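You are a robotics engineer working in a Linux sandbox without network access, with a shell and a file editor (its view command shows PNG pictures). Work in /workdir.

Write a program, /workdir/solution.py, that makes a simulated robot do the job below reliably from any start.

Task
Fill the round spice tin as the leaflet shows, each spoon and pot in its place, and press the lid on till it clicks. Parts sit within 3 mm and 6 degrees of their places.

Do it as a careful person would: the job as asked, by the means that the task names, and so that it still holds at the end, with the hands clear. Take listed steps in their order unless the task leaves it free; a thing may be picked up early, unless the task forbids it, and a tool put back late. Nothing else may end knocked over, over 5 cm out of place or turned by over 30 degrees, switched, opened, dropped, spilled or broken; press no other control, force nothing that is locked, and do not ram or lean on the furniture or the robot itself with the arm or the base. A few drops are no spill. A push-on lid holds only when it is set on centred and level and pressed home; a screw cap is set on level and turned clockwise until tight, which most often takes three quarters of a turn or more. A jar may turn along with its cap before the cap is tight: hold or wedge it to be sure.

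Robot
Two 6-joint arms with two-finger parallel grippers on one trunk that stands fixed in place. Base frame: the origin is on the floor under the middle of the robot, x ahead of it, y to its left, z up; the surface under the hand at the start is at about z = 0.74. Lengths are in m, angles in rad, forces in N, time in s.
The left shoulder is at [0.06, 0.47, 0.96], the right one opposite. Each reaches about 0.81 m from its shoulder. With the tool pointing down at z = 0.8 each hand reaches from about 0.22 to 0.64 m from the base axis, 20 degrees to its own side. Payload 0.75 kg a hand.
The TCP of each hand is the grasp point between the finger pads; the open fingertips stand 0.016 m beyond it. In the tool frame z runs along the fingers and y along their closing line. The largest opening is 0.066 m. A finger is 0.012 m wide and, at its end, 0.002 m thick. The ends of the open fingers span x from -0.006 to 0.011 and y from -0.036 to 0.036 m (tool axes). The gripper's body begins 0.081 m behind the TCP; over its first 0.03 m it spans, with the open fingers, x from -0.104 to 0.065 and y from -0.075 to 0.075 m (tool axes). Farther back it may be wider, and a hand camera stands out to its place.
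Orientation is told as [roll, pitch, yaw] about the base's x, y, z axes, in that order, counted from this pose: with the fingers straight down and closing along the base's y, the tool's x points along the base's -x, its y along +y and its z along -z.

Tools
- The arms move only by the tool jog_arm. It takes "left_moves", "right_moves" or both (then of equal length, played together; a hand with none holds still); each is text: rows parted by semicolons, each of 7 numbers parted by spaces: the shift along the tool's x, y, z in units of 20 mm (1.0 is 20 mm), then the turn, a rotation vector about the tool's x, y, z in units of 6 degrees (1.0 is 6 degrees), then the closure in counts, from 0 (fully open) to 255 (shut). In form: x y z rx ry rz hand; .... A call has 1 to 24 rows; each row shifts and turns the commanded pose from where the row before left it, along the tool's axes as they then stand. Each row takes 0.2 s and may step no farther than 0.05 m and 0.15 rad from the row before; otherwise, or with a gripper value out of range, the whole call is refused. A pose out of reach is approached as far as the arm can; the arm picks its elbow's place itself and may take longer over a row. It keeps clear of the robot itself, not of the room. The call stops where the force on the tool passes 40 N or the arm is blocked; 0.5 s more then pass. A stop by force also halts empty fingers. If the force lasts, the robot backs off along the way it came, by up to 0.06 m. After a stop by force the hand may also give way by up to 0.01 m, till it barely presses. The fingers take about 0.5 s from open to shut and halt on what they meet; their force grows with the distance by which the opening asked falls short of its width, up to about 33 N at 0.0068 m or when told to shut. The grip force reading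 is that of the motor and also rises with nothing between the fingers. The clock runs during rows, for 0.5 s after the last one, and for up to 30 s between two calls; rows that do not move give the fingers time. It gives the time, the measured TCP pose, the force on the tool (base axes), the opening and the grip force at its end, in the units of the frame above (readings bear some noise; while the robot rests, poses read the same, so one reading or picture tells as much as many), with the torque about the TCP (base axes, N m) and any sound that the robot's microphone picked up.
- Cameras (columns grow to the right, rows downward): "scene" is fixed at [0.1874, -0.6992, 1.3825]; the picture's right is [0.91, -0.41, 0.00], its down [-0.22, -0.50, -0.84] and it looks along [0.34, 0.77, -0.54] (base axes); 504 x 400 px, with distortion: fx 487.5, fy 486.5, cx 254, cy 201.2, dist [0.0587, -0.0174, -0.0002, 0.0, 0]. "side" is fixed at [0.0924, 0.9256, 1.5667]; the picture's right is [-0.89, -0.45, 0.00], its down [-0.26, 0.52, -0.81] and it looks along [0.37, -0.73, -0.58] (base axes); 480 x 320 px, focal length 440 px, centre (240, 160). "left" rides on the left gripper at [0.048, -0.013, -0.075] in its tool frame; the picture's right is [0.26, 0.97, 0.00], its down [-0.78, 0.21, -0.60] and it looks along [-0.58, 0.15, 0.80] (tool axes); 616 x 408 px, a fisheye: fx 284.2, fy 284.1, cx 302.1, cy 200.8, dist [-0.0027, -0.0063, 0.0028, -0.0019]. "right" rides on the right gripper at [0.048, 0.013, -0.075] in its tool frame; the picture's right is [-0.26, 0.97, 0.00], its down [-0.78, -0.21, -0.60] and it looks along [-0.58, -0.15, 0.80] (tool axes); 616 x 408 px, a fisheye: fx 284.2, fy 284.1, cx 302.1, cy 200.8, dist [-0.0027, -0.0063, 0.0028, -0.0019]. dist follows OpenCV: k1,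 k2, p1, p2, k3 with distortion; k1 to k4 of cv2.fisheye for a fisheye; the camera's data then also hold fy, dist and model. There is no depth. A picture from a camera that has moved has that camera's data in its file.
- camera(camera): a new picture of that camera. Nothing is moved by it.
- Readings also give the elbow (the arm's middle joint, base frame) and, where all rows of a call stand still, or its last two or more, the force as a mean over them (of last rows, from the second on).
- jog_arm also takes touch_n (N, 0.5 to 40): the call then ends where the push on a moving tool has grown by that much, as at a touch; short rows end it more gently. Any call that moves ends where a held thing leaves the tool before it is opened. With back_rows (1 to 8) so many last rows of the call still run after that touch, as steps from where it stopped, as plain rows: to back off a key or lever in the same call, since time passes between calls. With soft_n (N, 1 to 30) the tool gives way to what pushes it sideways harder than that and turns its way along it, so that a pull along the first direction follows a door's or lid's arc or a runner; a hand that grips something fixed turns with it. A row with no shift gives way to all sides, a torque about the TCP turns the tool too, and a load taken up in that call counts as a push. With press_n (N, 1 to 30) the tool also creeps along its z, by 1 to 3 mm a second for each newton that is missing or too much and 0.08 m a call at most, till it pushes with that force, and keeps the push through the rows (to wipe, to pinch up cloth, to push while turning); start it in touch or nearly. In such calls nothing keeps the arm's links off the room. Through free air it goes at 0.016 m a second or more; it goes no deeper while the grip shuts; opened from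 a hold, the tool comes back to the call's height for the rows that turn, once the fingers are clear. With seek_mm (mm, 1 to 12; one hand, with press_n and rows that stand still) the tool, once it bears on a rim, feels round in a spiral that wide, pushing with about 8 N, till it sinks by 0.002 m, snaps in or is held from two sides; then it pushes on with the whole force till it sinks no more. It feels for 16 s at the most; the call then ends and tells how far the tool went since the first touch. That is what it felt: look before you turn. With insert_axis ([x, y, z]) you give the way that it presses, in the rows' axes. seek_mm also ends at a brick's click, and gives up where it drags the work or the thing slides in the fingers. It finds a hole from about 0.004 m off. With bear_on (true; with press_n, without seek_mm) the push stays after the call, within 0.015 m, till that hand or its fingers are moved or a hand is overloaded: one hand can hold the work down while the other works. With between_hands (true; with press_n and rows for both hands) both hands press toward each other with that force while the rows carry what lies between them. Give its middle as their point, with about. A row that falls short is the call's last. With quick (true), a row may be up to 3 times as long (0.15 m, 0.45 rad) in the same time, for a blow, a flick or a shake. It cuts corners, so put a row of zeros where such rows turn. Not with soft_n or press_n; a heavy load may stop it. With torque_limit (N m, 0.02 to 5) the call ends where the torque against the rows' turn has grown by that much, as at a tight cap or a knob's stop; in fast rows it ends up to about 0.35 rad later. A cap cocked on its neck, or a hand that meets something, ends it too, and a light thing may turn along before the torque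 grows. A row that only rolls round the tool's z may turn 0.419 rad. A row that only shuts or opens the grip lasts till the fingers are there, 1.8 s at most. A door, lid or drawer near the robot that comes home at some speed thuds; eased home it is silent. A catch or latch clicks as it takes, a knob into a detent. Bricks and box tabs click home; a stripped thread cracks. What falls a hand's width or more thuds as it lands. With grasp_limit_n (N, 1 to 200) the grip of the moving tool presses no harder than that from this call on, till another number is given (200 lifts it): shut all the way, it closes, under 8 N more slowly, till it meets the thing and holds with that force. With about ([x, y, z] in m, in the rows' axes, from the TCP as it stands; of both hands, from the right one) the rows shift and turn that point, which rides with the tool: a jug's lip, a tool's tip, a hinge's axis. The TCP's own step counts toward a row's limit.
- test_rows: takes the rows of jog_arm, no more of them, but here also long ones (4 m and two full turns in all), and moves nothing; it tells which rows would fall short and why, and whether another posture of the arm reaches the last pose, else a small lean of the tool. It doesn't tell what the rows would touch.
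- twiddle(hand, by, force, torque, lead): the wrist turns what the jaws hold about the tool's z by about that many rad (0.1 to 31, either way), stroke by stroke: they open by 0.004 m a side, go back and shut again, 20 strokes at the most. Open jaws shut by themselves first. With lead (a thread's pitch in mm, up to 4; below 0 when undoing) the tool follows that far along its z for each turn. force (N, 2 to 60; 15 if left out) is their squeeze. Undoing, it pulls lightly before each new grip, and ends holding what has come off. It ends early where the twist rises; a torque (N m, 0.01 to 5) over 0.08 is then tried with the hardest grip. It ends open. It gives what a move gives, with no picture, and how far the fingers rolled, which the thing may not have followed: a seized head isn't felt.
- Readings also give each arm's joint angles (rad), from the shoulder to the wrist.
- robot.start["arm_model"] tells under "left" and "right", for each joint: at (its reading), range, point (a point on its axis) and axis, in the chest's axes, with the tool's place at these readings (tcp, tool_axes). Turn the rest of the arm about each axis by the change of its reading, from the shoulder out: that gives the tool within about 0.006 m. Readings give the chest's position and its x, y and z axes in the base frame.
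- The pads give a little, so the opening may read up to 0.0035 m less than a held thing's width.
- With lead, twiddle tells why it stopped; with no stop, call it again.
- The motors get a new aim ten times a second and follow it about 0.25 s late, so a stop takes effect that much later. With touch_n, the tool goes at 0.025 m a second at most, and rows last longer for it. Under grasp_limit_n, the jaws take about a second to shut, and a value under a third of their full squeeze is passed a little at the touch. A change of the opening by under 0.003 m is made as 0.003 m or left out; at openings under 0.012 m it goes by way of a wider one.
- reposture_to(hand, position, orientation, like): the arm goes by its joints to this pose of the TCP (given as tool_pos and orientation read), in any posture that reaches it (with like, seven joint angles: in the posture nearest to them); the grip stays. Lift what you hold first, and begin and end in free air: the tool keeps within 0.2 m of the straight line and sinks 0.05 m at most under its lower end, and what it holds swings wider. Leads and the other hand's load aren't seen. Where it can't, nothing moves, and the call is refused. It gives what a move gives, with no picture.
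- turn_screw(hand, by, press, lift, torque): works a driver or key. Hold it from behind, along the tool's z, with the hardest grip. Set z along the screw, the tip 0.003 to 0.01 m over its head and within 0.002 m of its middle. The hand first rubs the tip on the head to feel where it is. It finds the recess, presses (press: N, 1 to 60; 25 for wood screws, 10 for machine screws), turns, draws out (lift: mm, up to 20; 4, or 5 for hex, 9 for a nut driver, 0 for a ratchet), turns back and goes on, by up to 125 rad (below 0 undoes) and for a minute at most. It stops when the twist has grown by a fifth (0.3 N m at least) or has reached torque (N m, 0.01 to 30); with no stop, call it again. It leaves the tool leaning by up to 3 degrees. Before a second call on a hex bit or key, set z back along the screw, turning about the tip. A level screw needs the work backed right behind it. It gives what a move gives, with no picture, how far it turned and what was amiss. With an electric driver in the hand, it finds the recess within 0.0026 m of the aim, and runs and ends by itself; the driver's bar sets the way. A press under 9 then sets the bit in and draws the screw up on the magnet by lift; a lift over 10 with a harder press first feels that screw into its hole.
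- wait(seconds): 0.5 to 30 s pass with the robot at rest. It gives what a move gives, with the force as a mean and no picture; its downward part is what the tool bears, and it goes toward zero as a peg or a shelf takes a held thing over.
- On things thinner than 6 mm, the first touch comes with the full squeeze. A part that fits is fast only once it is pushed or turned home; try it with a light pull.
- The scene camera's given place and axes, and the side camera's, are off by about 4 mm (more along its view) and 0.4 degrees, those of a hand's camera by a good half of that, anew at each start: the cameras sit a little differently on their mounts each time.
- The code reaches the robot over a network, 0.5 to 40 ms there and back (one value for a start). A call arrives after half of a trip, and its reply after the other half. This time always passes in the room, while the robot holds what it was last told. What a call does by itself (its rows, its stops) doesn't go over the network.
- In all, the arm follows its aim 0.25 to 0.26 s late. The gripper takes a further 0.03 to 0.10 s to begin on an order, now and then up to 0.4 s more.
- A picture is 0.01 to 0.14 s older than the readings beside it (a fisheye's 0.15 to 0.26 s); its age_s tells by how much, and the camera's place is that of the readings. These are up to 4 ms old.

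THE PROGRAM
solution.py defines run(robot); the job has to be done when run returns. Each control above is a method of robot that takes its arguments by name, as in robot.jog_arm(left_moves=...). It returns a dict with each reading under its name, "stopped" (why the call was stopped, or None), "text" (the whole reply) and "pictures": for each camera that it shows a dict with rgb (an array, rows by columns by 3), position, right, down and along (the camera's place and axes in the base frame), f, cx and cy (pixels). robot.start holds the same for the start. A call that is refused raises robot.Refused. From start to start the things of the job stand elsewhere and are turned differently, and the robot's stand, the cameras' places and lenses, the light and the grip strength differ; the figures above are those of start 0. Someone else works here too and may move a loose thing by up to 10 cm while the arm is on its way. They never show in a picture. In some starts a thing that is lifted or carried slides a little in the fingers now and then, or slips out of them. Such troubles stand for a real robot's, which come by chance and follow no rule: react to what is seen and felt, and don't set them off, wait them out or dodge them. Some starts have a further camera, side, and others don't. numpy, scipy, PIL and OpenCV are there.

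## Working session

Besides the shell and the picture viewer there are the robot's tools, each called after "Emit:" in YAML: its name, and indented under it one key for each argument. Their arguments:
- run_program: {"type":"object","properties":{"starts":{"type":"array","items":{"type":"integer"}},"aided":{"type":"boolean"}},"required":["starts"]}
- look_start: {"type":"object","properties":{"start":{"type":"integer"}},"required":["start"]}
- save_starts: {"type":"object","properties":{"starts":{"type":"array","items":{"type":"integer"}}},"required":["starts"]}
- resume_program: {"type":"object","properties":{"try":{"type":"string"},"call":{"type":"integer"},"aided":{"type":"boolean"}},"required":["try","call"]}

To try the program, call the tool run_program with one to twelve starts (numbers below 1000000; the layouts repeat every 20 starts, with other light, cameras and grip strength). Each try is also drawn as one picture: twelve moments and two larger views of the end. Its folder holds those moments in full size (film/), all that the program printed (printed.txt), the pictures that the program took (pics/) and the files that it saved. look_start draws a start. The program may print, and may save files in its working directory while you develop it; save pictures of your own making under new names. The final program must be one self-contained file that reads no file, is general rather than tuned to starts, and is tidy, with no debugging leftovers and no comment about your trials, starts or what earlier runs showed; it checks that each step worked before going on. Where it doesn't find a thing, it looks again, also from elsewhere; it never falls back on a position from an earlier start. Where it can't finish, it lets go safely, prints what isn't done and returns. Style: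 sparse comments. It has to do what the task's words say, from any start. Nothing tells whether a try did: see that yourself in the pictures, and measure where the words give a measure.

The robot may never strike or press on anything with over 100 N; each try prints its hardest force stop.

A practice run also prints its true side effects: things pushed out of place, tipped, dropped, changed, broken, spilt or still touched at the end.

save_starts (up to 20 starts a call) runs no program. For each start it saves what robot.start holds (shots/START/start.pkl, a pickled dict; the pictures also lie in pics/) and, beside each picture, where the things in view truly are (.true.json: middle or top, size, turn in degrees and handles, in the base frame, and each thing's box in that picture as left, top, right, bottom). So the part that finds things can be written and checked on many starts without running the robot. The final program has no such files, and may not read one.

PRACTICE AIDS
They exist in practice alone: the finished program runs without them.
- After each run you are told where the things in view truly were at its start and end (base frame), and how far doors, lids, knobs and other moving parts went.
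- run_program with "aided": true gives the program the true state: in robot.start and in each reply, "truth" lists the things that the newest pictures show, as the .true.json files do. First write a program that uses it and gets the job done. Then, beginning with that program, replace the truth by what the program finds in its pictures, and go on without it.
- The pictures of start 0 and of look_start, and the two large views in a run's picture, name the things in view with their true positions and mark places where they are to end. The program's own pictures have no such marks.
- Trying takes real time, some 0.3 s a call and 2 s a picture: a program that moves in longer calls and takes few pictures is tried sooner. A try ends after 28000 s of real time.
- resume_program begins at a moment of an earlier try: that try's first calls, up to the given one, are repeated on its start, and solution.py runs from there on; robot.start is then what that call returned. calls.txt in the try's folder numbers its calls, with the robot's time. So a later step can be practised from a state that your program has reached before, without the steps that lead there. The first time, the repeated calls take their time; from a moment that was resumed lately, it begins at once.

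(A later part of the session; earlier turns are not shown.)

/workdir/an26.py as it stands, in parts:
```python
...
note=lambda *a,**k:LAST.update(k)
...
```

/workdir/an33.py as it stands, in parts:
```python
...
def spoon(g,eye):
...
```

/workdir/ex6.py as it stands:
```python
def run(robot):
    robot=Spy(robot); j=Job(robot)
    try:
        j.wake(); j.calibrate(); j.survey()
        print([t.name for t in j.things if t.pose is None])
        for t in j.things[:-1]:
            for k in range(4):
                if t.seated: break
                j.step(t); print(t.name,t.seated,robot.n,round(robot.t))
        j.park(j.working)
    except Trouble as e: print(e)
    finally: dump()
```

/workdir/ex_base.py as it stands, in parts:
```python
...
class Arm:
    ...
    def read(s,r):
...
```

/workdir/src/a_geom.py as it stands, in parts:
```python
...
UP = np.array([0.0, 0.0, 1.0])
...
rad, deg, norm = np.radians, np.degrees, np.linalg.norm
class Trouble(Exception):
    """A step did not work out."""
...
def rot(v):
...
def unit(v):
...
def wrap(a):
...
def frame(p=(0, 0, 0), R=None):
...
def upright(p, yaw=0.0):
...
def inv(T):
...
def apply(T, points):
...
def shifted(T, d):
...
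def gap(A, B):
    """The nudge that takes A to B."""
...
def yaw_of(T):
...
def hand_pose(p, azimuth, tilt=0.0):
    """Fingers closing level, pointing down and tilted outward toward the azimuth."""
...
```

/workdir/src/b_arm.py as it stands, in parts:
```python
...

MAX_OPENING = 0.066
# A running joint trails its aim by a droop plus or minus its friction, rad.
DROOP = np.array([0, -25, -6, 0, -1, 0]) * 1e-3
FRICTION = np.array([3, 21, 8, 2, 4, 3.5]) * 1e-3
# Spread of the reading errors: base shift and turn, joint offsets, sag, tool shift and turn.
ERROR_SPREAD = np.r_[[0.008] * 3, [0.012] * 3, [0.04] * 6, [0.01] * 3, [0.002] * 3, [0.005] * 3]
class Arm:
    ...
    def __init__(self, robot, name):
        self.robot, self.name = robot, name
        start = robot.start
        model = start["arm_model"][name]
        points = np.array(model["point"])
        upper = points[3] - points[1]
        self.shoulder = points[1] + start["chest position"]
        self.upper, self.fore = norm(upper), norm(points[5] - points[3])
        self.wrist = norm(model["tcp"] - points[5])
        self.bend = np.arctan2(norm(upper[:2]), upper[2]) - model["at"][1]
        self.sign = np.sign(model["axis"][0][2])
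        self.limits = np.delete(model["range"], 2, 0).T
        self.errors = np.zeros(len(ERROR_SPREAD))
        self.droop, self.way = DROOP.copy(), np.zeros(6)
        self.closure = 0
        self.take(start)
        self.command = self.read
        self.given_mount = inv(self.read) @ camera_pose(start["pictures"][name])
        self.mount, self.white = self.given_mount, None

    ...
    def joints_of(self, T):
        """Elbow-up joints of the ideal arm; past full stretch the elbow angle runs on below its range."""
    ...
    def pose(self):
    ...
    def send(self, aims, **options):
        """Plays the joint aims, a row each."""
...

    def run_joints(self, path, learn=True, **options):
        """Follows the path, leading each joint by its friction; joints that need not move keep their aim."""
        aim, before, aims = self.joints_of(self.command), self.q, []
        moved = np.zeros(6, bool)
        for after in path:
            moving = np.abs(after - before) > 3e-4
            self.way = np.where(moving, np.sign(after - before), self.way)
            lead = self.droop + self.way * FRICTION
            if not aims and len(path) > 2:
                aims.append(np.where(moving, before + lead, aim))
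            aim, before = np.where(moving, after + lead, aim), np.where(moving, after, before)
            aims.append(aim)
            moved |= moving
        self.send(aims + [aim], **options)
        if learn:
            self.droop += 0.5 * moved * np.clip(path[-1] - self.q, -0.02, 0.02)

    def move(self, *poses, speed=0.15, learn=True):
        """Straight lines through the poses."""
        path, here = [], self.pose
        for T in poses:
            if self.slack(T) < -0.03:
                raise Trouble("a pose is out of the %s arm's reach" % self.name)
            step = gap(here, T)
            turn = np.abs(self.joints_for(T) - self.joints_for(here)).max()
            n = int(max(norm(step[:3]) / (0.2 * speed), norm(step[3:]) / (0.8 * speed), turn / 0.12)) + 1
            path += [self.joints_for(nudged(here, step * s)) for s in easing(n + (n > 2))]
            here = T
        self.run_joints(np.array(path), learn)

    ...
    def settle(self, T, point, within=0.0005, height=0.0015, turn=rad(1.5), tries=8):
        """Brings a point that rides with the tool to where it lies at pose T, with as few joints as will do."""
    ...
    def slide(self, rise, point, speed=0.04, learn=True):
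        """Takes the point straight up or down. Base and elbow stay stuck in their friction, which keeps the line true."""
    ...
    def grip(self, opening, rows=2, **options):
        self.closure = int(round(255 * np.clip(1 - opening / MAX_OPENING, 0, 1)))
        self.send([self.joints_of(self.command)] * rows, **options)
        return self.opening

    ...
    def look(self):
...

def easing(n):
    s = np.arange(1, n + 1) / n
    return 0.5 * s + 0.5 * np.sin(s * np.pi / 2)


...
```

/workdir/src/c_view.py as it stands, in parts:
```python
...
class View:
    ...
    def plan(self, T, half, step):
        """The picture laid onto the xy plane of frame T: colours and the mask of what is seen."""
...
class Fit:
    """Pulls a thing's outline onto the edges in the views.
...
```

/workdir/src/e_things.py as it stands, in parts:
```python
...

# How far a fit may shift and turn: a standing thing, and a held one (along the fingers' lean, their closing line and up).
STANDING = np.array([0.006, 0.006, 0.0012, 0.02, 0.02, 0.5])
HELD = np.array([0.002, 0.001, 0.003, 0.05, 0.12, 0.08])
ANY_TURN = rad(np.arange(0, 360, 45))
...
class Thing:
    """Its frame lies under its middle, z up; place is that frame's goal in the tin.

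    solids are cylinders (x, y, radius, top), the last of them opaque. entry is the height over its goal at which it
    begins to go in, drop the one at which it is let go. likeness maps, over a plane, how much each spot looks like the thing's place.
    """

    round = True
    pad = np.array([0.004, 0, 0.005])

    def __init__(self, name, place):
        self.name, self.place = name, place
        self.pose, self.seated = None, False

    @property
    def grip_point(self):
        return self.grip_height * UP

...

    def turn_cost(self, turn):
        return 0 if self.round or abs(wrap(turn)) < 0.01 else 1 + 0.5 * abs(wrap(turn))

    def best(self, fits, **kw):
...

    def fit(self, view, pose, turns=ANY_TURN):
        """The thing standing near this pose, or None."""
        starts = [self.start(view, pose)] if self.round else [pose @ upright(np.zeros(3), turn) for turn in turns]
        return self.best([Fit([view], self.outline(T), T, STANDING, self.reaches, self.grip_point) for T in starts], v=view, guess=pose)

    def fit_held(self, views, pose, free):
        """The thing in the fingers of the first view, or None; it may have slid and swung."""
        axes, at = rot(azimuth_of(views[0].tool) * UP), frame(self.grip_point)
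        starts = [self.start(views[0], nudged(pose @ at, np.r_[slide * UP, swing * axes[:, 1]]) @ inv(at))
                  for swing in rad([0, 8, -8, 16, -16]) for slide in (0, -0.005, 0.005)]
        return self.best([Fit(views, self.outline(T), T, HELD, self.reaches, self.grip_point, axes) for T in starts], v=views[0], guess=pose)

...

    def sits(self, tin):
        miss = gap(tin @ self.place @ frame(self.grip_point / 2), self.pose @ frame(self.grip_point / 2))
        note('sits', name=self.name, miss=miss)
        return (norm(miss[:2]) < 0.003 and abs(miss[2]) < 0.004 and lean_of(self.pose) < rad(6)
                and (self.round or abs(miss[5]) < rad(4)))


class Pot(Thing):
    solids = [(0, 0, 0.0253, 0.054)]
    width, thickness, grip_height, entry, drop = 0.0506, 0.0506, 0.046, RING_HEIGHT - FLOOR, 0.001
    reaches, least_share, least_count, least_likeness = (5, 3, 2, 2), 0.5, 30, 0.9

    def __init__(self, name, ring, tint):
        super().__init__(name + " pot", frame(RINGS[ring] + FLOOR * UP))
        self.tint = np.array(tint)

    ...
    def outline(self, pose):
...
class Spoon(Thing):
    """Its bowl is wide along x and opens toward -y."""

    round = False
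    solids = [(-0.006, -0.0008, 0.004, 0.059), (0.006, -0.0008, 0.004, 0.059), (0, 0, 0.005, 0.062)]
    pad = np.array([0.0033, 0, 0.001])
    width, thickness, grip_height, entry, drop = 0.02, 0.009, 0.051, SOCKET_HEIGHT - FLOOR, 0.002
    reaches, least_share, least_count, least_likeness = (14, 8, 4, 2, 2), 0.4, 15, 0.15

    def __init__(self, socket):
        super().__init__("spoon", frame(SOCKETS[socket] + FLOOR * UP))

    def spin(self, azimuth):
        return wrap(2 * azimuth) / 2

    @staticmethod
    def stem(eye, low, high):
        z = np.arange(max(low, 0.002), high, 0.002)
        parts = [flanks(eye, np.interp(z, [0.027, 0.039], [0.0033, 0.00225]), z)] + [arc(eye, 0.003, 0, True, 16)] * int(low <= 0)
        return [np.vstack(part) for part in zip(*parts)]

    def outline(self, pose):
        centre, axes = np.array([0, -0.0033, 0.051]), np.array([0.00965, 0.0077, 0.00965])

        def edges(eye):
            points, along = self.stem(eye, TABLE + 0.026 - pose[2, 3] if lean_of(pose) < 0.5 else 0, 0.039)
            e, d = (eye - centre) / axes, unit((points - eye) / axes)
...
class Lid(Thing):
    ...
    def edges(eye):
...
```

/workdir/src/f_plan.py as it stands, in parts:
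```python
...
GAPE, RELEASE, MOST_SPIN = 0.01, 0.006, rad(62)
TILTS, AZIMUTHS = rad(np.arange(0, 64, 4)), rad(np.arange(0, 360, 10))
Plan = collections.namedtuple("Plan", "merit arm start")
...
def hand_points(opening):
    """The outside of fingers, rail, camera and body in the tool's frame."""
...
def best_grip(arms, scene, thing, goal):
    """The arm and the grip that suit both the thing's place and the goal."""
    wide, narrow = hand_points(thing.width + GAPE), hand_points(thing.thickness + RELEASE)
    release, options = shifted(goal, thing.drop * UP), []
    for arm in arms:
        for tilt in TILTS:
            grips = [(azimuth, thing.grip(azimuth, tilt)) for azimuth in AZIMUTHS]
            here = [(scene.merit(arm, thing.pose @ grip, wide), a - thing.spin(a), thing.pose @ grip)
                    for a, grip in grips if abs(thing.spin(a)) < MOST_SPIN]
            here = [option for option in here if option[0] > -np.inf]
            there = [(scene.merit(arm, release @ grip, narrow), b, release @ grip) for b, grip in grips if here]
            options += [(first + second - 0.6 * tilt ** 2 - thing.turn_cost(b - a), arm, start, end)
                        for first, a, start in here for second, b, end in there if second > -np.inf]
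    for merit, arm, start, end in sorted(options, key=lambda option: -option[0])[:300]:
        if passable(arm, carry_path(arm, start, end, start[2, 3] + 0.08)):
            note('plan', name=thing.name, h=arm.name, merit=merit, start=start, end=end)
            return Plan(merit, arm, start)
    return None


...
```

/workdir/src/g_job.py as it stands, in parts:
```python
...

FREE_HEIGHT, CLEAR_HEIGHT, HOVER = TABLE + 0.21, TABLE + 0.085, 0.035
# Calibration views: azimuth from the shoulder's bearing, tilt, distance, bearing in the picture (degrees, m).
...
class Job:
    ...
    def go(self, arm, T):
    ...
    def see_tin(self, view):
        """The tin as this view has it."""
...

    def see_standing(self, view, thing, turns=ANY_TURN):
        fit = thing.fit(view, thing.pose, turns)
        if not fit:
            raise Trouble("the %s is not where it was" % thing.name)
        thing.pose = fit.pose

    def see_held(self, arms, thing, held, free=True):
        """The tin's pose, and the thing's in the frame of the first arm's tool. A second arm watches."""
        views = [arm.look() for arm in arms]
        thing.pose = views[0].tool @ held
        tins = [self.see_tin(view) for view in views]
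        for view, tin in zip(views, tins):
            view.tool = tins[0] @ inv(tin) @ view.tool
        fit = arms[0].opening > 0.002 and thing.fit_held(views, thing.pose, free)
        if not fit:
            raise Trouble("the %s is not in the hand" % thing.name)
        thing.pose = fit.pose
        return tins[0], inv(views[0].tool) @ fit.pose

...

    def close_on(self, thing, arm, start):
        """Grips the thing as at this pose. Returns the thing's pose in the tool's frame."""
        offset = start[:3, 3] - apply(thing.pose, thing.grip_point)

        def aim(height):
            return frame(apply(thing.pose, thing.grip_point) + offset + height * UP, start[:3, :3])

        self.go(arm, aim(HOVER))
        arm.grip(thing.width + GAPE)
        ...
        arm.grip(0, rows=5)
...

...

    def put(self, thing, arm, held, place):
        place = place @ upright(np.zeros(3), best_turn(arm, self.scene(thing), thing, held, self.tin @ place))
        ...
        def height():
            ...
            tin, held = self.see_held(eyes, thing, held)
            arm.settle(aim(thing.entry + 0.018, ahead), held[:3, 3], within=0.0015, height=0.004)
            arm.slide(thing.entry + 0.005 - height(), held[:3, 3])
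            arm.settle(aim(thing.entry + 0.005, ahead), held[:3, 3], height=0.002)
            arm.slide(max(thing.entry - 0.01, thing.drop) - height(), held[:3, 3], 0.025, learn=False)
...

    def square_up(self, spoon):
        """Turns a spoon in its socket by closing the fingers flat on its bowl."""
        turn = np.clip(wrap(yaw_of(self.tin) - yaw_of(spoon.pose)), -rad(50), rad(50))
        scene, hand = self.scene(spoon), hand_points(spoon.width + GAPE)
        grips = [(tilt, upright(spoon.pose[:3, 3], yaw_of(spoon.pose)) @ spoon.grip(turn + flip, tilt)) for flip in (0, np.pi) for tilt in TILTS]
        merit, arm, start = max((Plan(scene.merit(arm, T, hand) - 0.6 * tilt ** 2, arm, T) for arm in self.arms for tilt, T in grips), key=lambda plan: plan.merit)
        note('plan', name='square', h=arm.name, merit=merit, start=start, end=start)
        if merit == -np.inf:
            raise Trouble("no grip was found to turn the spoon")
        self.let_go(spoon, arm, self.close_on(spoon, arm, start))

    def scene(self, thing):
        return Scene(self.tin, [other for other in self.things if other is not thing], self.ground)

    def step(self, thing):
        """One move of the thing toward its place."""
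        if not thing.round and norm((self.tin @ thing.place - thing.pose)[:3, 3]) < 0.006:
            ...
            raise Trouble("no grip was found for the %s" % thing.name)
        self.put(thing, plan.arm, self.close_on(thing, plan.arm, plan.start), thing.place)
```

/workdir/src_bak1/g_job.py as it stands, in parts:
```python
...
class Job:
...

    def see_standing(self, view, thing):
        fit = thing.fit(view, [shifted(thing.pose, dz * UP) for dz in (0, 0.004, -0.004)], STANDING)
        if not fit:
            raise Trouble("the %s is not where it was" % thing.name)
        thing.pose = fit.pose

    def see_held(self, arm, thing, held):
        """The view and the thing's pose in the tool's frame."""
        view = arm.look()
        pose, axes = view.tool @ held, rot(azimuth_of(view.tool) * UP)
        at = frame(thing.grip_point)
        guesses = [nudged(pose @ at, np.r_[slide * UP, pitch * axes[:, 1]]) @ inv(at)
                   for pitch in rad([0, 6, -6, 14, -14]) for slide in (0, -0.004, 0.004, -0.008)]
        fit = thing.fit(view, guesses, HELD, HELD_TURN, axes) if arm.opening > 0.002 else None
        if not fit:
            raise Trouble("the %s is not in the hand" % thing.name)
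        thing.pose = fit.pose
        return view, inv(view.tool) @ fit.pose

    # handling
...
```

```bash
cd /workdir; python3 - <<'E'
def sub(f,a,b):
    s=open(f).read(); assert s.count(a)==1,(f,a,s.count(a)); open(f,'w').write(s.replace(a,b))
def between(f,a,b,new):
    s=open(f).read(); i=s.index(a); j=s.index(b,i) if b else len(s); open(f,'w').write(s[:i]+new+s[j:])
between('src/b_arm.py','# A running joint','# Spread of','''# A running joint trails its aim by a droop plus or minus its friction, rad; the shoulder's grow with the arm's lever.
DROOP = np.array([0, -22, -5, 0, -1, 0]) * 1e-3
FRICTION = np.array([3, 18, 8, 3, 3.5, 4]) * 1e-3
''')
sub('src/b_arm.py','self.droop, self.way = DROOP.copy(), np.zeros(6)','self.trims, self.way = np.zeros((2, 6)), np.ones(6)')
between('src/b_arm.py','    def run_joints(','    def move(','''    def lead(self, q):
        lever = np.sin(q[1] + self.bend) + np.sin(q[1] + q[2]) + 0.4 * np.sin(q[1] + q[2] + q[4])
        return (DROOP + self.way * FRICTION) * [1, 0.2 + 0.55 * lever, 1, 1, 1, 1] + np.where(self.way > 0, *self.trims)

    def run_joints(self, path, learn=True, **options):
        """Follows the path, leading each joint by its friction; joints that need not move keep their aim."""
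        aim, before, aims = self.joints_of(self.command), self.q, []
        moved = np.zeros(6, bool)
        for after in path:
            moving = np.abs(after - before) > 3e-4
            self.way = np.where(moving, np.sign(after - before), self.way)
            if not aims and len(path) > 2:
                aims.append(np.where(moving, before + self.lead(before), aim))
            aim, before = np.where(moving, after + self.lead(after), aim), np.where(moving, after, before)
            aims.append(aim)
            moved |= moving
        self.send(aims + [aim], **options)
        if learn:
            lesson = 0.5 * moved * np.clip(path[-1] - self.q, -0.012, 0.012)
            self.trims = np.clip(self.trims + lesson * [self.way > 0, self.way < 0], -0.012, 0.012)

''')
sub('src/e_things.py','''HELD = np.array''','''SEATED = np.array([0.001, 0.001, 0.001, 0.06, 0.06, 0.3])
HELD = np.array''')
sub('src/e_things.py','a standing thing, and a held one','a standing thing, a seated one, and a held one')
between('src/e_things.py','    def fit(self, view, pose','    def fit_held','''    def fit(self, view, pose, turns=ANY_TURN, seated=False):
        """The thing standing near this pose, or None."""
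        starts = [self.start(view, pose)] if self.round else [pose @ upright(np.zeros(3), turn) for turn in turns]
        spread, pivot = (SEATED, np.zeros(3)) if seated and not self.round else (STANDING, self.grip_point)
        return self.best([Fit([view], self.outline(T), T, spread, self.reaches, pivot) for T in starts], v=view, guess=pose)

''')
between('src/e_things.py','    def sits(','class Pot','''    def sits(self, tin):
        miss = gap(tin @ self.place @ frame(self.grip_point / 2), self.pose @ frame(self.grip_point / 2))
        note('sits', name=self.name, miss=miss)
        return norm(miss[:2]) < 0.003 and abs(miss[2]) < 0.003 and norm(miss[3:5 if self.round else 6]) < rad(4)


''')
sub('src/e_things.py','''    pad = np.array([0.004, 0, 0.005])
''','''    pad, best_tilt = np.array([0.004, 0, 0.005]), 0
''')
sub('src/e_things.py','''    pad = np.array([0.0033, 0, 0.001])
''','''    pad, best_tilt = np.array([0.0033, 0, 0.001]), rad(28)
''')
sub('src/e_things.py','''    def turn_cost(''','''    def gripped(self, tool, opening):
        """The thing's pose once the fingers have closed on it."""
        return self.pose

    def turn_cost(''')
sub('src/e_things.py','''        return wrap(2 * azimuth) / 2
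''','''        return wrap(2 * azimuth) / 2

    def grip(self, azimuth, tilt):
        return hand_pose(self.grip_point, azimuth, tilt) @ frame(R=rot([np.sign(np.cos(azimuth)) * TOE_IN, 0, 0])) @ frame(-self.pad)

    def gripped(self, tool, opening):
        """The bowl's rim comes to lie flat on a finger, unless the fingers have caught it by its edges."""
        if opening > self.thickness + 0.003:
            return self.pose
        face = tool[:3, :3] @ [0, np.sign(self.pose[:3, 1] @ tool[:3, 1]) * np.cos(TOE_IN), -np.sin(TOE_IN)]
        stem = unit(self.pose[:3, 2] - face * (self.pose[:3, 2] @ face))
        return frame(apply(self.pose, self.grip_point), np.c_[np.cross(face, stem), face, stem]) @ frame(-self.grip_point)
''')
sub('src/b_arm.py','MAX_OPENING = 0.066','MAX_OPENING, TOE_IN = 0.066, rad(7)')
sub('src/f_plan.py','- 0.6 * tilt ** 2 -','- 0.6 * (tilt - thing.best_tilt) ** 2 -')
sub('src/g_job.py','''TABLE + 0.085, 0.035''','''TABLE + 0.085, 0.045''')
between('src/g_job.py','    def see_standing(','    def see_held(','''    def see_standing(self, view, thing):
        """Updates the thing's pose. Returns its grip point."""
        fit = thing.fit(view, thing.pose)
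        if not fit:
            raise Trouble("the %s is not where it was" % thing.name)
        thing.pose = fit.pose
        return apply(thing.pose, thing.grip_point)

    def see_seated(self, view, thing):
        """Updates the pose of a thing in its place, and whether it sits well. Returns where its grip point should be."""
        tin = self.see_tin(view)
        fit = thing.fit(view, upright((tin @ thing.place)[:3, 3], yaw_of(thing.pose)), [0], seated=True)
        if not fit:
            raise Trouble("the %s is not in its place" % thing.name)
        thing.pose = fit.pose
        thing.seated = thing.sits(tin)
        return apply(tin @ thing.place, thing.grip_point)

''')
between('src/g_job.py','    def close_on(','    def put(','''    def close_on(self, thing, arm, start, see):
        """Grips the thing as from this pose, which see(view, thing) keeps up to date. Returns its pose in the tool's frame."""
        def aim(point, height):
            return frame(point + height * UP, start[:3, :3]) @ frame(-thing.pad)

        arm.closure = closure_for(thing.width + GAPE)
        self.go(arm, shifted(start, HOVER * UP))
        point = see(arm.look(), thing)
        arm.settle(aim(point, 0.035), thing.pad, within=0.001, height=0.004, turn=rad(2))
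        arm.slide(point[2] - apply(arm.pose, thing.pad)[2], thing.pad, 0.06)
        point = see(arm.look(), thing)
        arm.settle(aim(point, 0), thing.pad, within=0.0008, turn=rad(4), tries=4)
        arm.grip(0, rows=5)
        held = inv(arm.pose) @ thing.gripped(arm.pose, arm.opening)
        note('gripped', name=thing.name, opening=arm.opening, held=held)
        if not thing.thickness - 0.007 < arm.opening < thing.width + 0.003:
            raise Trouble("the %s was not gripped" % thing.name)
        return shifted(held, [0, -apply(held, thing.grip_point)[1], 0])

    def let_go(self, thing, arm, held):
        """Opens, rises and sees whether the thing sits in its place."""
        thing.pose = arm.pose @ held
        arm.grip(arm.opening + RELEASE + 0.002, rows=4)
        arm.slide(0.035, thing.pad, 0.06)
        self.see_seated(arm.look(), thing)

''')
sub('src/g_job.py','''            arm.slide(thing.entry + 0.005 - height(), held[:3, 3])
            arm.settle(aim(thing.entry + 0.005, ahead), held[:3, 3], height=0.002)''','''            arm.slide(thing.entry + 0.006 - height(), held[:3, 3])
            arm.settle(aim(thing.entry + 0.006, ahead), held[:3, 3], within=0.0006, height=0.003, turn=rad(6), tries=6)''')
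sub('src/g_job.py','within=0.0015, height=0.004)\n            arm.slide','within=0.001, height=0.004)\n            arm.slide')
between('src/g_job.py','    def square_up(','    def scene(','''    def square_up(self, spoon):
        """Turns and rights a spoon in its socket by closing the fingers flat on its bowl."""
        yaw = yaw_of(spoon.pose) + np.clip(wrap(yaw_of(self.tin) - yaw_of(spoon.pose)), -rad(50), rad(50))
        scene, hand = self.scene(spoon), hand_points(spoon.width + GAPE)
        grips = [(tilt, upright((self.tin @ spoon.place)[:3, 3], yaw) @ spoon.grip(flip, tilt)) for flip in (0, np.pi) for tilt in TILTS]
        merit, arm, start = max((Plan(scene.merit(arm, T, hand) - 0.6 * tilt ** 2, arm, T) for arm in self.arms for tilt, T in grips),
                                key=lambda plan: plan.merit)
        note('plan', name='square', h=arm.name, merit=merit, start=start, end=start)
        if merit == -np.inf:
            raise Trouble("no grip was found to turn the spoon")
        held = self.close_on(spoon, arm, start, self.see_seated)
        goal = upright((arm.pose @ held)[:3, 3], yaw) @ inv(held)
        arm.settle(goal, spoon.pad, within=0.001, height=0.003, turn=rad(4), tries=3)
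        self.let_go(spoon, arm, held)

''')
sub('src/g_job.py','self.close_on(thing, plan.arm, plan.start)','self.close_on(thing, plan.arm, plan.start, self.see_standing)')
sub('src/b_arm.py','self.closure = int(round(255 * np.clip(1 - opening / MAX_OPENING, 0, 1)))','self.closure = closure_for(opening)')
sub('src/b_arm.py','def easing(n):','''def closure_for(opening):
    return int(round(255 * np.clip(1 - opening / MAX_OPENING, 0, 1)))


def easing(n):''')
sub('lv.py',"('spoon':(77,51)","('spoon':(77,51)") if 0 else 0
E
sh mk.sh ex6.py; python3 an26.py 2
```

```text
9 ['spo:NONE[0.69 0.06]'] 0.4
16 ['spo:NONE[0.69 0.05]'] 0.5
tilt az0 az1 clr0 clr1 slack0 slack1 pump merit rel0 rel1
(0, 'spoon') 18 left 18.0 
  min [  48.  -53. -104.    1.    5.    3.    2.   71.  -84.   34.   -6.] 
  med [ 52. -35. -83.   5.   5.   7.   5.  93. -57.  54.   5.] 
  max [ 56. -22. -64.   8.   6.  15.  11. 104. -45.  55.  25.]
(1, 'spoon') 20 left 20.0 
  min [  25.  -53. -106.   17.    5.    8.   13.   93.  -51.   47.   -6.] 
  med [ 37. -31. -93.  28.   5.  12.  21. 105. -45.  56.  -4.] 
  max [ 52. -18. -82.  37.   6.  19.  30. 124. -37.  57.  -3.]
```

```bash
cd /workdir && wc -l src/*.py ex6.py && cat src/a_geom.py src/b_arm.py
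```

```text
   87 src/a_geom.py
  241 src/b_arm.py
  229 src/c_view.py
  110 src/d_things.py
   11 src/dev_head.py
  226 src/e_things.py
  146 src/f_plan.py
  271 src/g_job.py
   12 ex6.py
 1333 total
import collections
import copy
import itertools

import cv2
import numpy as np
from scipy.optimize import linear_sum_assignment
from scipy.spatial.distance import cdist

TABLE = 0.74
UP = np.array([0.0, 0.0, 1.0])
DOWNWARD = np.diag([-1.0, 1.0, -1.0])
rad, deg, norm = np.radians, np.degrees, np.linalg.norm


class Trouble(Exception):
    """A step did not work out."""


# ---------------------------------------------------------------- geometry

def rot(v):
    return cv2.Rodrigues(np.array(v, float))[0]


def rotvec(R):
    return cv2.Rodrigues(np.ascontiguousarray(R))[0].ravel()


def unit(v):
    return v / (norm(v, axis=-1, keepdims=True) + 1e-12)


def wrap(a):
    return (a + np.pi) % (2 * np.pi) - np.pi


def heading(a):
    a = np.asarray(a, float)
    return np.stack([np.cos(a), np.sin(a), np.zeros_like(a)], -1)


def frame(p=(0, 0, 0), R=None):
    T = np.eye(4)
    T[:3, 3] = p
    if R is not None:
        T[:3, :3] = R
    return T


def upright(p, yaw=0.0):
    return frame(p, rot(yaw * UP))


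def inv(T):
    return frame(-T[:3, :3].T @ T[:3, 3], T[:3, :3].T)


def apply(T, points):
    return np.asarray(points, float) @ T[:3, :3].T + T[:3, 3]


def shifted(T, d):
    return frame(T[:3, 3] + d, T[:3, :3])


def nudged(T, x):
    """T shifted by x[:3] and turned about its own origin by x[3:], both in world axes."""
    return frame(T[:3, 3] + x[:3], rot(x[3:]) @ T[:3, :3])


def gap(A, B):
    """The nudge that takes A to B."""
    return np.r_[B[:3, 3] - A[:3, 3], rotvec(B[:3, :3] @ A[:3, :3].T)]


def yaw_of(T):
    return np.arctan2(T[1, 0], T[0, 0])


def lean_of(T):
    return np.arccos(np.clip(T[2, 2], -1, 1))


def hand_pose(p, azimuth, tilt=0.0):
    """Fingers closing level, pointing down and tilted outward toward the azimuth."""
    return frame(p, rot(azimuth * UP) @ rot([0, -tilt, 0]) @ DOWNWARD)


# ---------------------------------------------------------------- one arm

MAX_OPENING, TOE_IN = 0.066, rad(7)
# A running joint trails its aim by a droop plus or minus its friction, rad; the shoulder's grow with the arm's lever.
DROOP = np.array([0, -22, -5, 0, -1, 0]) * 1e-3
FRICTION = np.array([3, 18, 8, 3, 3.5, 4]) * 1e-3
# Spread of the reading errors: base shift and turn, joint offsets, sag, tool shift and turn.
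ERROR_SPREAD = np.r_[[0.008] * 3, [0.012] * 3, [0.04] * 6, [0.01] * 3, [0.002] * 3, [0.005] * 3]


class Arm:
    """Poses are true ones (readings corrected by the error model) unless named 'read'."""

    def __init__(self, robot, name):
        self.robot, self.name = robot, name
        start = robot.start
        model = start["arm_model"][name]
        points = np.array(model["point"])
        upper = points[3] - points[1]
        self.shoulder = points[1] + start["chest position"]
        self.upper, self.fore = norm(upper), norm(points[5] - points[3])
        self.wrist = norm(model["tcp"] - points[5])
        self.bend = np.arctan2(norm(upper[:2]), upper[2]) - model["at"][1]
        self.sign = np.sign(model["axis"][0][2])
        self.limits = np.delete(model["range"], 2, 0).T
        self.errors = np.zeros(len(ERROR_SPREAD))
        self.trims, self.way = np.zeros((2, 6)), np.ones(6)
        self.closure = 0
        self.take(start)
        self.command = self.read
        self.given_mount = inv(self.read) @ camera_pose(start["pictures"][name])
        self.mount, self.white = self.given_mount, None

    def take(self, reply):
        self.reply = reply
        roll, pitch, yaw = reply[self.name + "_orientation"]
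        R = rot([0, 0, yaw]) @ rot([0, pitch, 0]) @ rot([roll, 0, 0]) @ DOWNWARD
        self.read = frame(reply[self.name + "_tool_pos"], R)
        self.q = self.joints_of(self.read)
        self.opening = reply[self.name + "_opening"]

    def links(self, q):
        """Elbow, wrist centre and tool pose of the ideal arm."""
        s = self.sign
        out = heading(s * q[0])
        a, b = q[1] + self.bend, q[1] + q[2]
        elbow = self.shoulder + self.upper * (np.sin(a) * out + np.cos(a) * UP)
        wrist = elbow + self.fore * (np.sin(b) * out + np.cos(b) * UP)
        R = rot([0, 0, s * q[0]]) @ rot([0, b, 0]) @ rot([0, 0, s * q[3]]) @ rot([0, q[4], 0]) @ rot([0, 0, s * q[5]])
        return elbow, wrist, frame(wrist + self.wrist * R[:, 2], R)

    def joints_of(self, T):
        """Elbow-up joints of the ideal arm; past full stretch the elbow angle runs on below its range."""
        s = self.sign
        d = T[:3, 3] - self.wrist * T[:3, 2] - self.shoulder
        azimuth, reach = np.arctan2(d[1], d[0]), norm(d)
        c = (reach ** 2 - self.upper ** 2 - self.fore ** 2) / (2 * self.upper * self.fore)
        flex = np.arccos(np.clip(c, -1, 1))
        q1 = np.arctan2(norm(d[:2]), d[2]) - self.bend
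        q1 -= np.arctan2(self.fore * np.sin(flex), self.upper + self.fore * np.cos(flex))
        M = (rot([0, 0, azimuth]) @ rot([0, q1 + flex + self.bend, 0])).T @ T[:3, :3]
        return np.array([s * azimuth, q1, flex + self.bend - 10 * max(c - 1, 0), s * np.arctan2(M[1, 2], M[0, 2]),
                         np.arccos(np.clip(M[2, 2], -1, 1)), s * np.arctan2(M[2, 1], -M[2, 0])])

    def joint_errors(self, q, e):
        a, b = np.sin(q[1] + self.bend), np.sin(q[1] + q[2])
        c = np.sin(q[1] + q[2] + q[4])
        return e[6:12] + np.array([0, e[12] * (a + b - 1.5), e[13] * (b - 1), 0, e[14] * c, 0])

    @staticmethod
    def end_errors(e):
        return nudged(np.eye(4), e[:6]), nudged(np.eye(4), e[15:])

    def pose_at(self, q, errors=None):
        e = self.errors if errors is None else errors
        base, tool = self.end_errors(e)
        pivot = frame(self.shoulder)
        return pivot @ base @ inv(pivot) @ self.links(q + self.joint_errors(q, e))[2] @ tool

    def joints_for(self, T):
        base, tool = self.end_errors(self.errors)
        pivot = frame(self.shoulder)
        q = self.joints_of(pivot @ inv(base) @ inv(pivot) @ T @ inv(tool))
        return q - self.joint_errors(q - self.joint_errors(q, self.errors), self.errors)

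    @property
    def pose(self):
        return self.pose_at(self.q)

    def slack(self, T):
        """How far (rad) the tightest joint stays from its end, from full stretch and from a straight wrist."""
        q = self.joints_for(T)
        room = np.minimum(q - self.limits[0], self.limits[1] - q)
        return min(room[1] - 0.012, (q[2] - self.bend - 0.1) / 3, (q[4] - 0.12) / 2, 2.2 - abs(q[3]), room[[0, 2, 4, 5]].min() - 0.1)

    def send(self, aims, **options):
        """Plays the joint aims, a row each."""
        rows = []
        for q in aims:
            q = np.clip(q, self.limits[0] + 0.003, self.limits[1] - 0.003)
            q[2] = max(q[2], self.bend + 0.05)
            step = gap(self.command, self.links(q)[2])
            parts = int(max(norm(step[:3]) / 0.048, norm(step[3:]) / 0.145)) + 1
            for _ in range(parts):
                back = self.command[:3, :3].T
                values = np.r_[back @ step[:3] / 0.02, back @ step[3:] / rad(6)] / parts
                rows.append(" ".join("%.5f" % v for v in values) + " %d" % self.closure)
                self.command = nudged(self.command, step / parts)
        for i in range(0, len(rows), 24):
            self.take(self.robot.jog_arm(**{self.name + "_moves": ";".join(rows[i:i + 24])}, **options))
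            if self.reply["stopped"] or "out of reach" in self.reply["text"]:
                self.command = self.read
                raise Trouble("the %s arm was stopped: %s" % (self.name, self.reply["stopped"] or "out of reach"))

    def lead(self, q):
        lever = np.sin(q[1] + self.bend) + np.sin(q[1] + q[2]) + 0.4 * np.sin(q[1] + q[2] + q[4])
        return (DROOP + self.way * FRICTION) * [1, 0.2 + 0.55 * lever, 1, 1, 1, 1] + np.where(self.way > 0, *self.trims)

    def run_joints(self, path, learn=True, **options):
        """Follows the path, leading each joint by its friction; joints that need not move keep their aim."""
        aim, before, aims = self.joints_of(self.command), self.q, []
        moved = np.zeros(6, bool)
        for after in path:
            moving = np.abs(after - before) > 3e-4
            self.way = np.where(moving, np.sign(after - before), self.way)
            if not aims and len(path) > 2:
                aims.append(np.where(moving, before + self.lead(before), aim))
            aim, before = np.where(moving, after + self.lead(after), aim), np.where(moving, after, before)
            aims.append(aim)
            moved |= moving
        self.send(aims + [aim], **options)
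        if learn:
            lesson = 0.5 * moved * np.clip(path[-1] - self.q, -0.012, 0.012)
            self.trims = np.clip(self.trims + lesson * [self.way > 0, self.way < 0], -0.012, 0.012)

    def move(self, *poses, speed=0.15, learn=True):
        """Straight lines through the poses."""
        path, here = [], self.pose
        for T in poses:
            if self.slack(T) < -0.03:
                raise Trouble("a pose is out of the %s arm's reach" % self.name)
            step = gap(here, T)
            turn = np.abs(self.joints_for(T) - self.joints_for(here)).max()
            n = int(max(norm(step[:3]) / (0.2 * speed), norm(step[3:]) / (0.8 * speed), turn / 0.12)) + 1
            path += [self.joints_for(nudged(here, step * s)) for s in easing(n + (n > 2))]
            here = T
        self.run_joints(np.array(path), learn)

    def swing(self, *poses):
        """By the joints through the poses, for the way through free air; the shoulder makes up for any sag on the way."""
        corners = np.array([self.q] + [self.joints_for(T) for T in poses])
        rows = np.cumsum(np.r_[0, (np.abs(np.diff(corners, axis=0)) / [0.06, 0.06, 0.08, 0.12, 0.12, 0.12]).max(1) + 0.5])
        steps = rows[-1] * easing(int(rows[-1]) + 2)
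        path = np.array([np.interp(steps, rows, joint) for joint in corners.T]).T
        for q, height in zip(path, np.interp(steps, rows, [self.pose_at(q)[2, 3] for q in corners])):
            p = self.pose_at(q)[:3, 3]
            q[1] -= max(height - p[2], 0) / norm(p[:2] - self.shoulder[:2])
        self.run_joints(path)

    def slopes(self, q, at):
        """How a frame that rides with the tool moves with each joint."""
        here = self.pose_at(q) @ at
        return np.array([gap(here, self.pose_at(q + d) @ at) for d in np.eye(6) * 1e-4]).T * 1e4

    def settle(self, T, point, within=0.0005, height=0.0015, turn=rad(1.5), tries=8):
        """Brings a point that rides with the tool to where it lies at pose T, with as few joints as will do."""
        at = frame(point)
        scale = np.array([within, within, height, turn, turn, turn])
        for _ in range(tries):
            miss = gap(self.pose @ at, T @ at) / scale
            if max(norm(miss[:2]), abs(miss[2]), norm(miss[3:])) < 1:
                return
            J = self.slopes(self.q, at) / scale[:, None]
            for free in ([3], [4], [3, 4], [3, 4, 5], [0, 3, 4, 5], [1, 3, 4, 5], [2, 3, 4, 5], [0, 2, 3, 4, 5], list(range(6))):
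                step = np.zeros(6)
                step[free] = np.linalg.lstsq(J[:, free], miss, rcond=None)[0]
                left = J @ step - miss
                if max(norm(left[:2]) / 0.6, abs(left[2]) / 0.85, norm(left[3:]) / 0.85) < 1:
                    break
            self.run_joints([self.q + step])

    def slide(self, rise, point, speed=0.04, learn=True):
        """Takes the point straight up or down. Base and elbow stay stuck in their friction, which keeps the line true."""
        at, free, scale = frame(point), [1, 3, 4, 5], np.array([1, 1, 1, 60, 60, 60])
        path, start = [self.q], self.pose @ at
        for share in easing(int(abs(rise) / (0.2 * speed)) + 3):
            q = path[-1].copy()
            miss = gap(self.pose_at(q) @ at, shifted(start, share * rise * UP)) / scale
            q[free] += np.linalg.lstsq(self.slopes(q, at)[:, free] / scale[:, None], miss, rcond=None)[0]
            path.append(q)
        self.run_joints(np.array(path[1:]), learn)

    def grip(self, opening, rows=2, **options):
        self.closure = closure_for(opening)
        self.send([self.joints_of(self.command)] * rows, **options)
        return self.opening

    def anchor(self, T):
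        """A move through free air that also tells where the commanded pose stands."""
        R = T[:3, :3] @ DOWNWARD
        angles = [np.arctan2(R[2, 1], R[2, 2]), -np.arcsin(R[2, 0]), np.arctan2(R[1, 0], R[0, 0])]
        like = np.insert(self.joints_of(T), 2, 0)
        self.take(self.robot.reposture_to(hand=self.name, position=T[:3, 3].tolist(),
                                          orientation=[float(a) for a in angles], like=like.tolist()))
        self.command = T

    def raised(self, T, z):
        """T lifted to this height at least, and drawn in as far as the reach asks for."""
        T, inward = shifted(T, max(z - T[2, 3], 0) * UP), -heading(self.bearing(T[:3, 3]))
        return next((U for U in (shifted(T, d * inward) for d in np.arange(0, 0.08, 0.004)) if self.slack(U) > 0), T)

    def viewpoint(self, point, azimuth, tilt, distance, bearing=rad(18)):
        """The pose that shows the point at this distance, the bearing ahead of the fingers' line."""
        T = hand_pose(np.zeros(3), azimuth, tilt)
        sight = self.mount[:3, 3] * [1, 0, 1] + distance * np.array([-np.sin(bearing), 0, np.cos(bearing)])
        return shifted(T, point - apply(T, sight))

    def bearing(self, point):
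        return np.arctan2(point[1] - self.shoulder[1], point[0] - self.shoulder[0])

    def look(self):
        self.take(self.robot.wait(seconds=0.5))
        picture = self.robot.camera(camera=self.name)["pictures"][self.name]
        q = self.joints_of(camera_pose(picture) @ inv(self.given_mount))
        return View(picture, self.pose_at(q), self.mount, self.opening, q, self.white)


def closure_for(opening):
    return int(round(255 * np.clip(1 - opening / MAX_OPENING, 0, 1)))


def easing(n):
    s = np.arange(1, n + 1) / n
    return 0.5 * s + 0.5 * np.sin(s * np.pi / 2)


def camera_pose(picture):
    u, _, v = np.linalg.svd(np.array([picture["right"], picture["down"], picture["along"]], float).T)
    return frame(picture["position"], u @ v)
```

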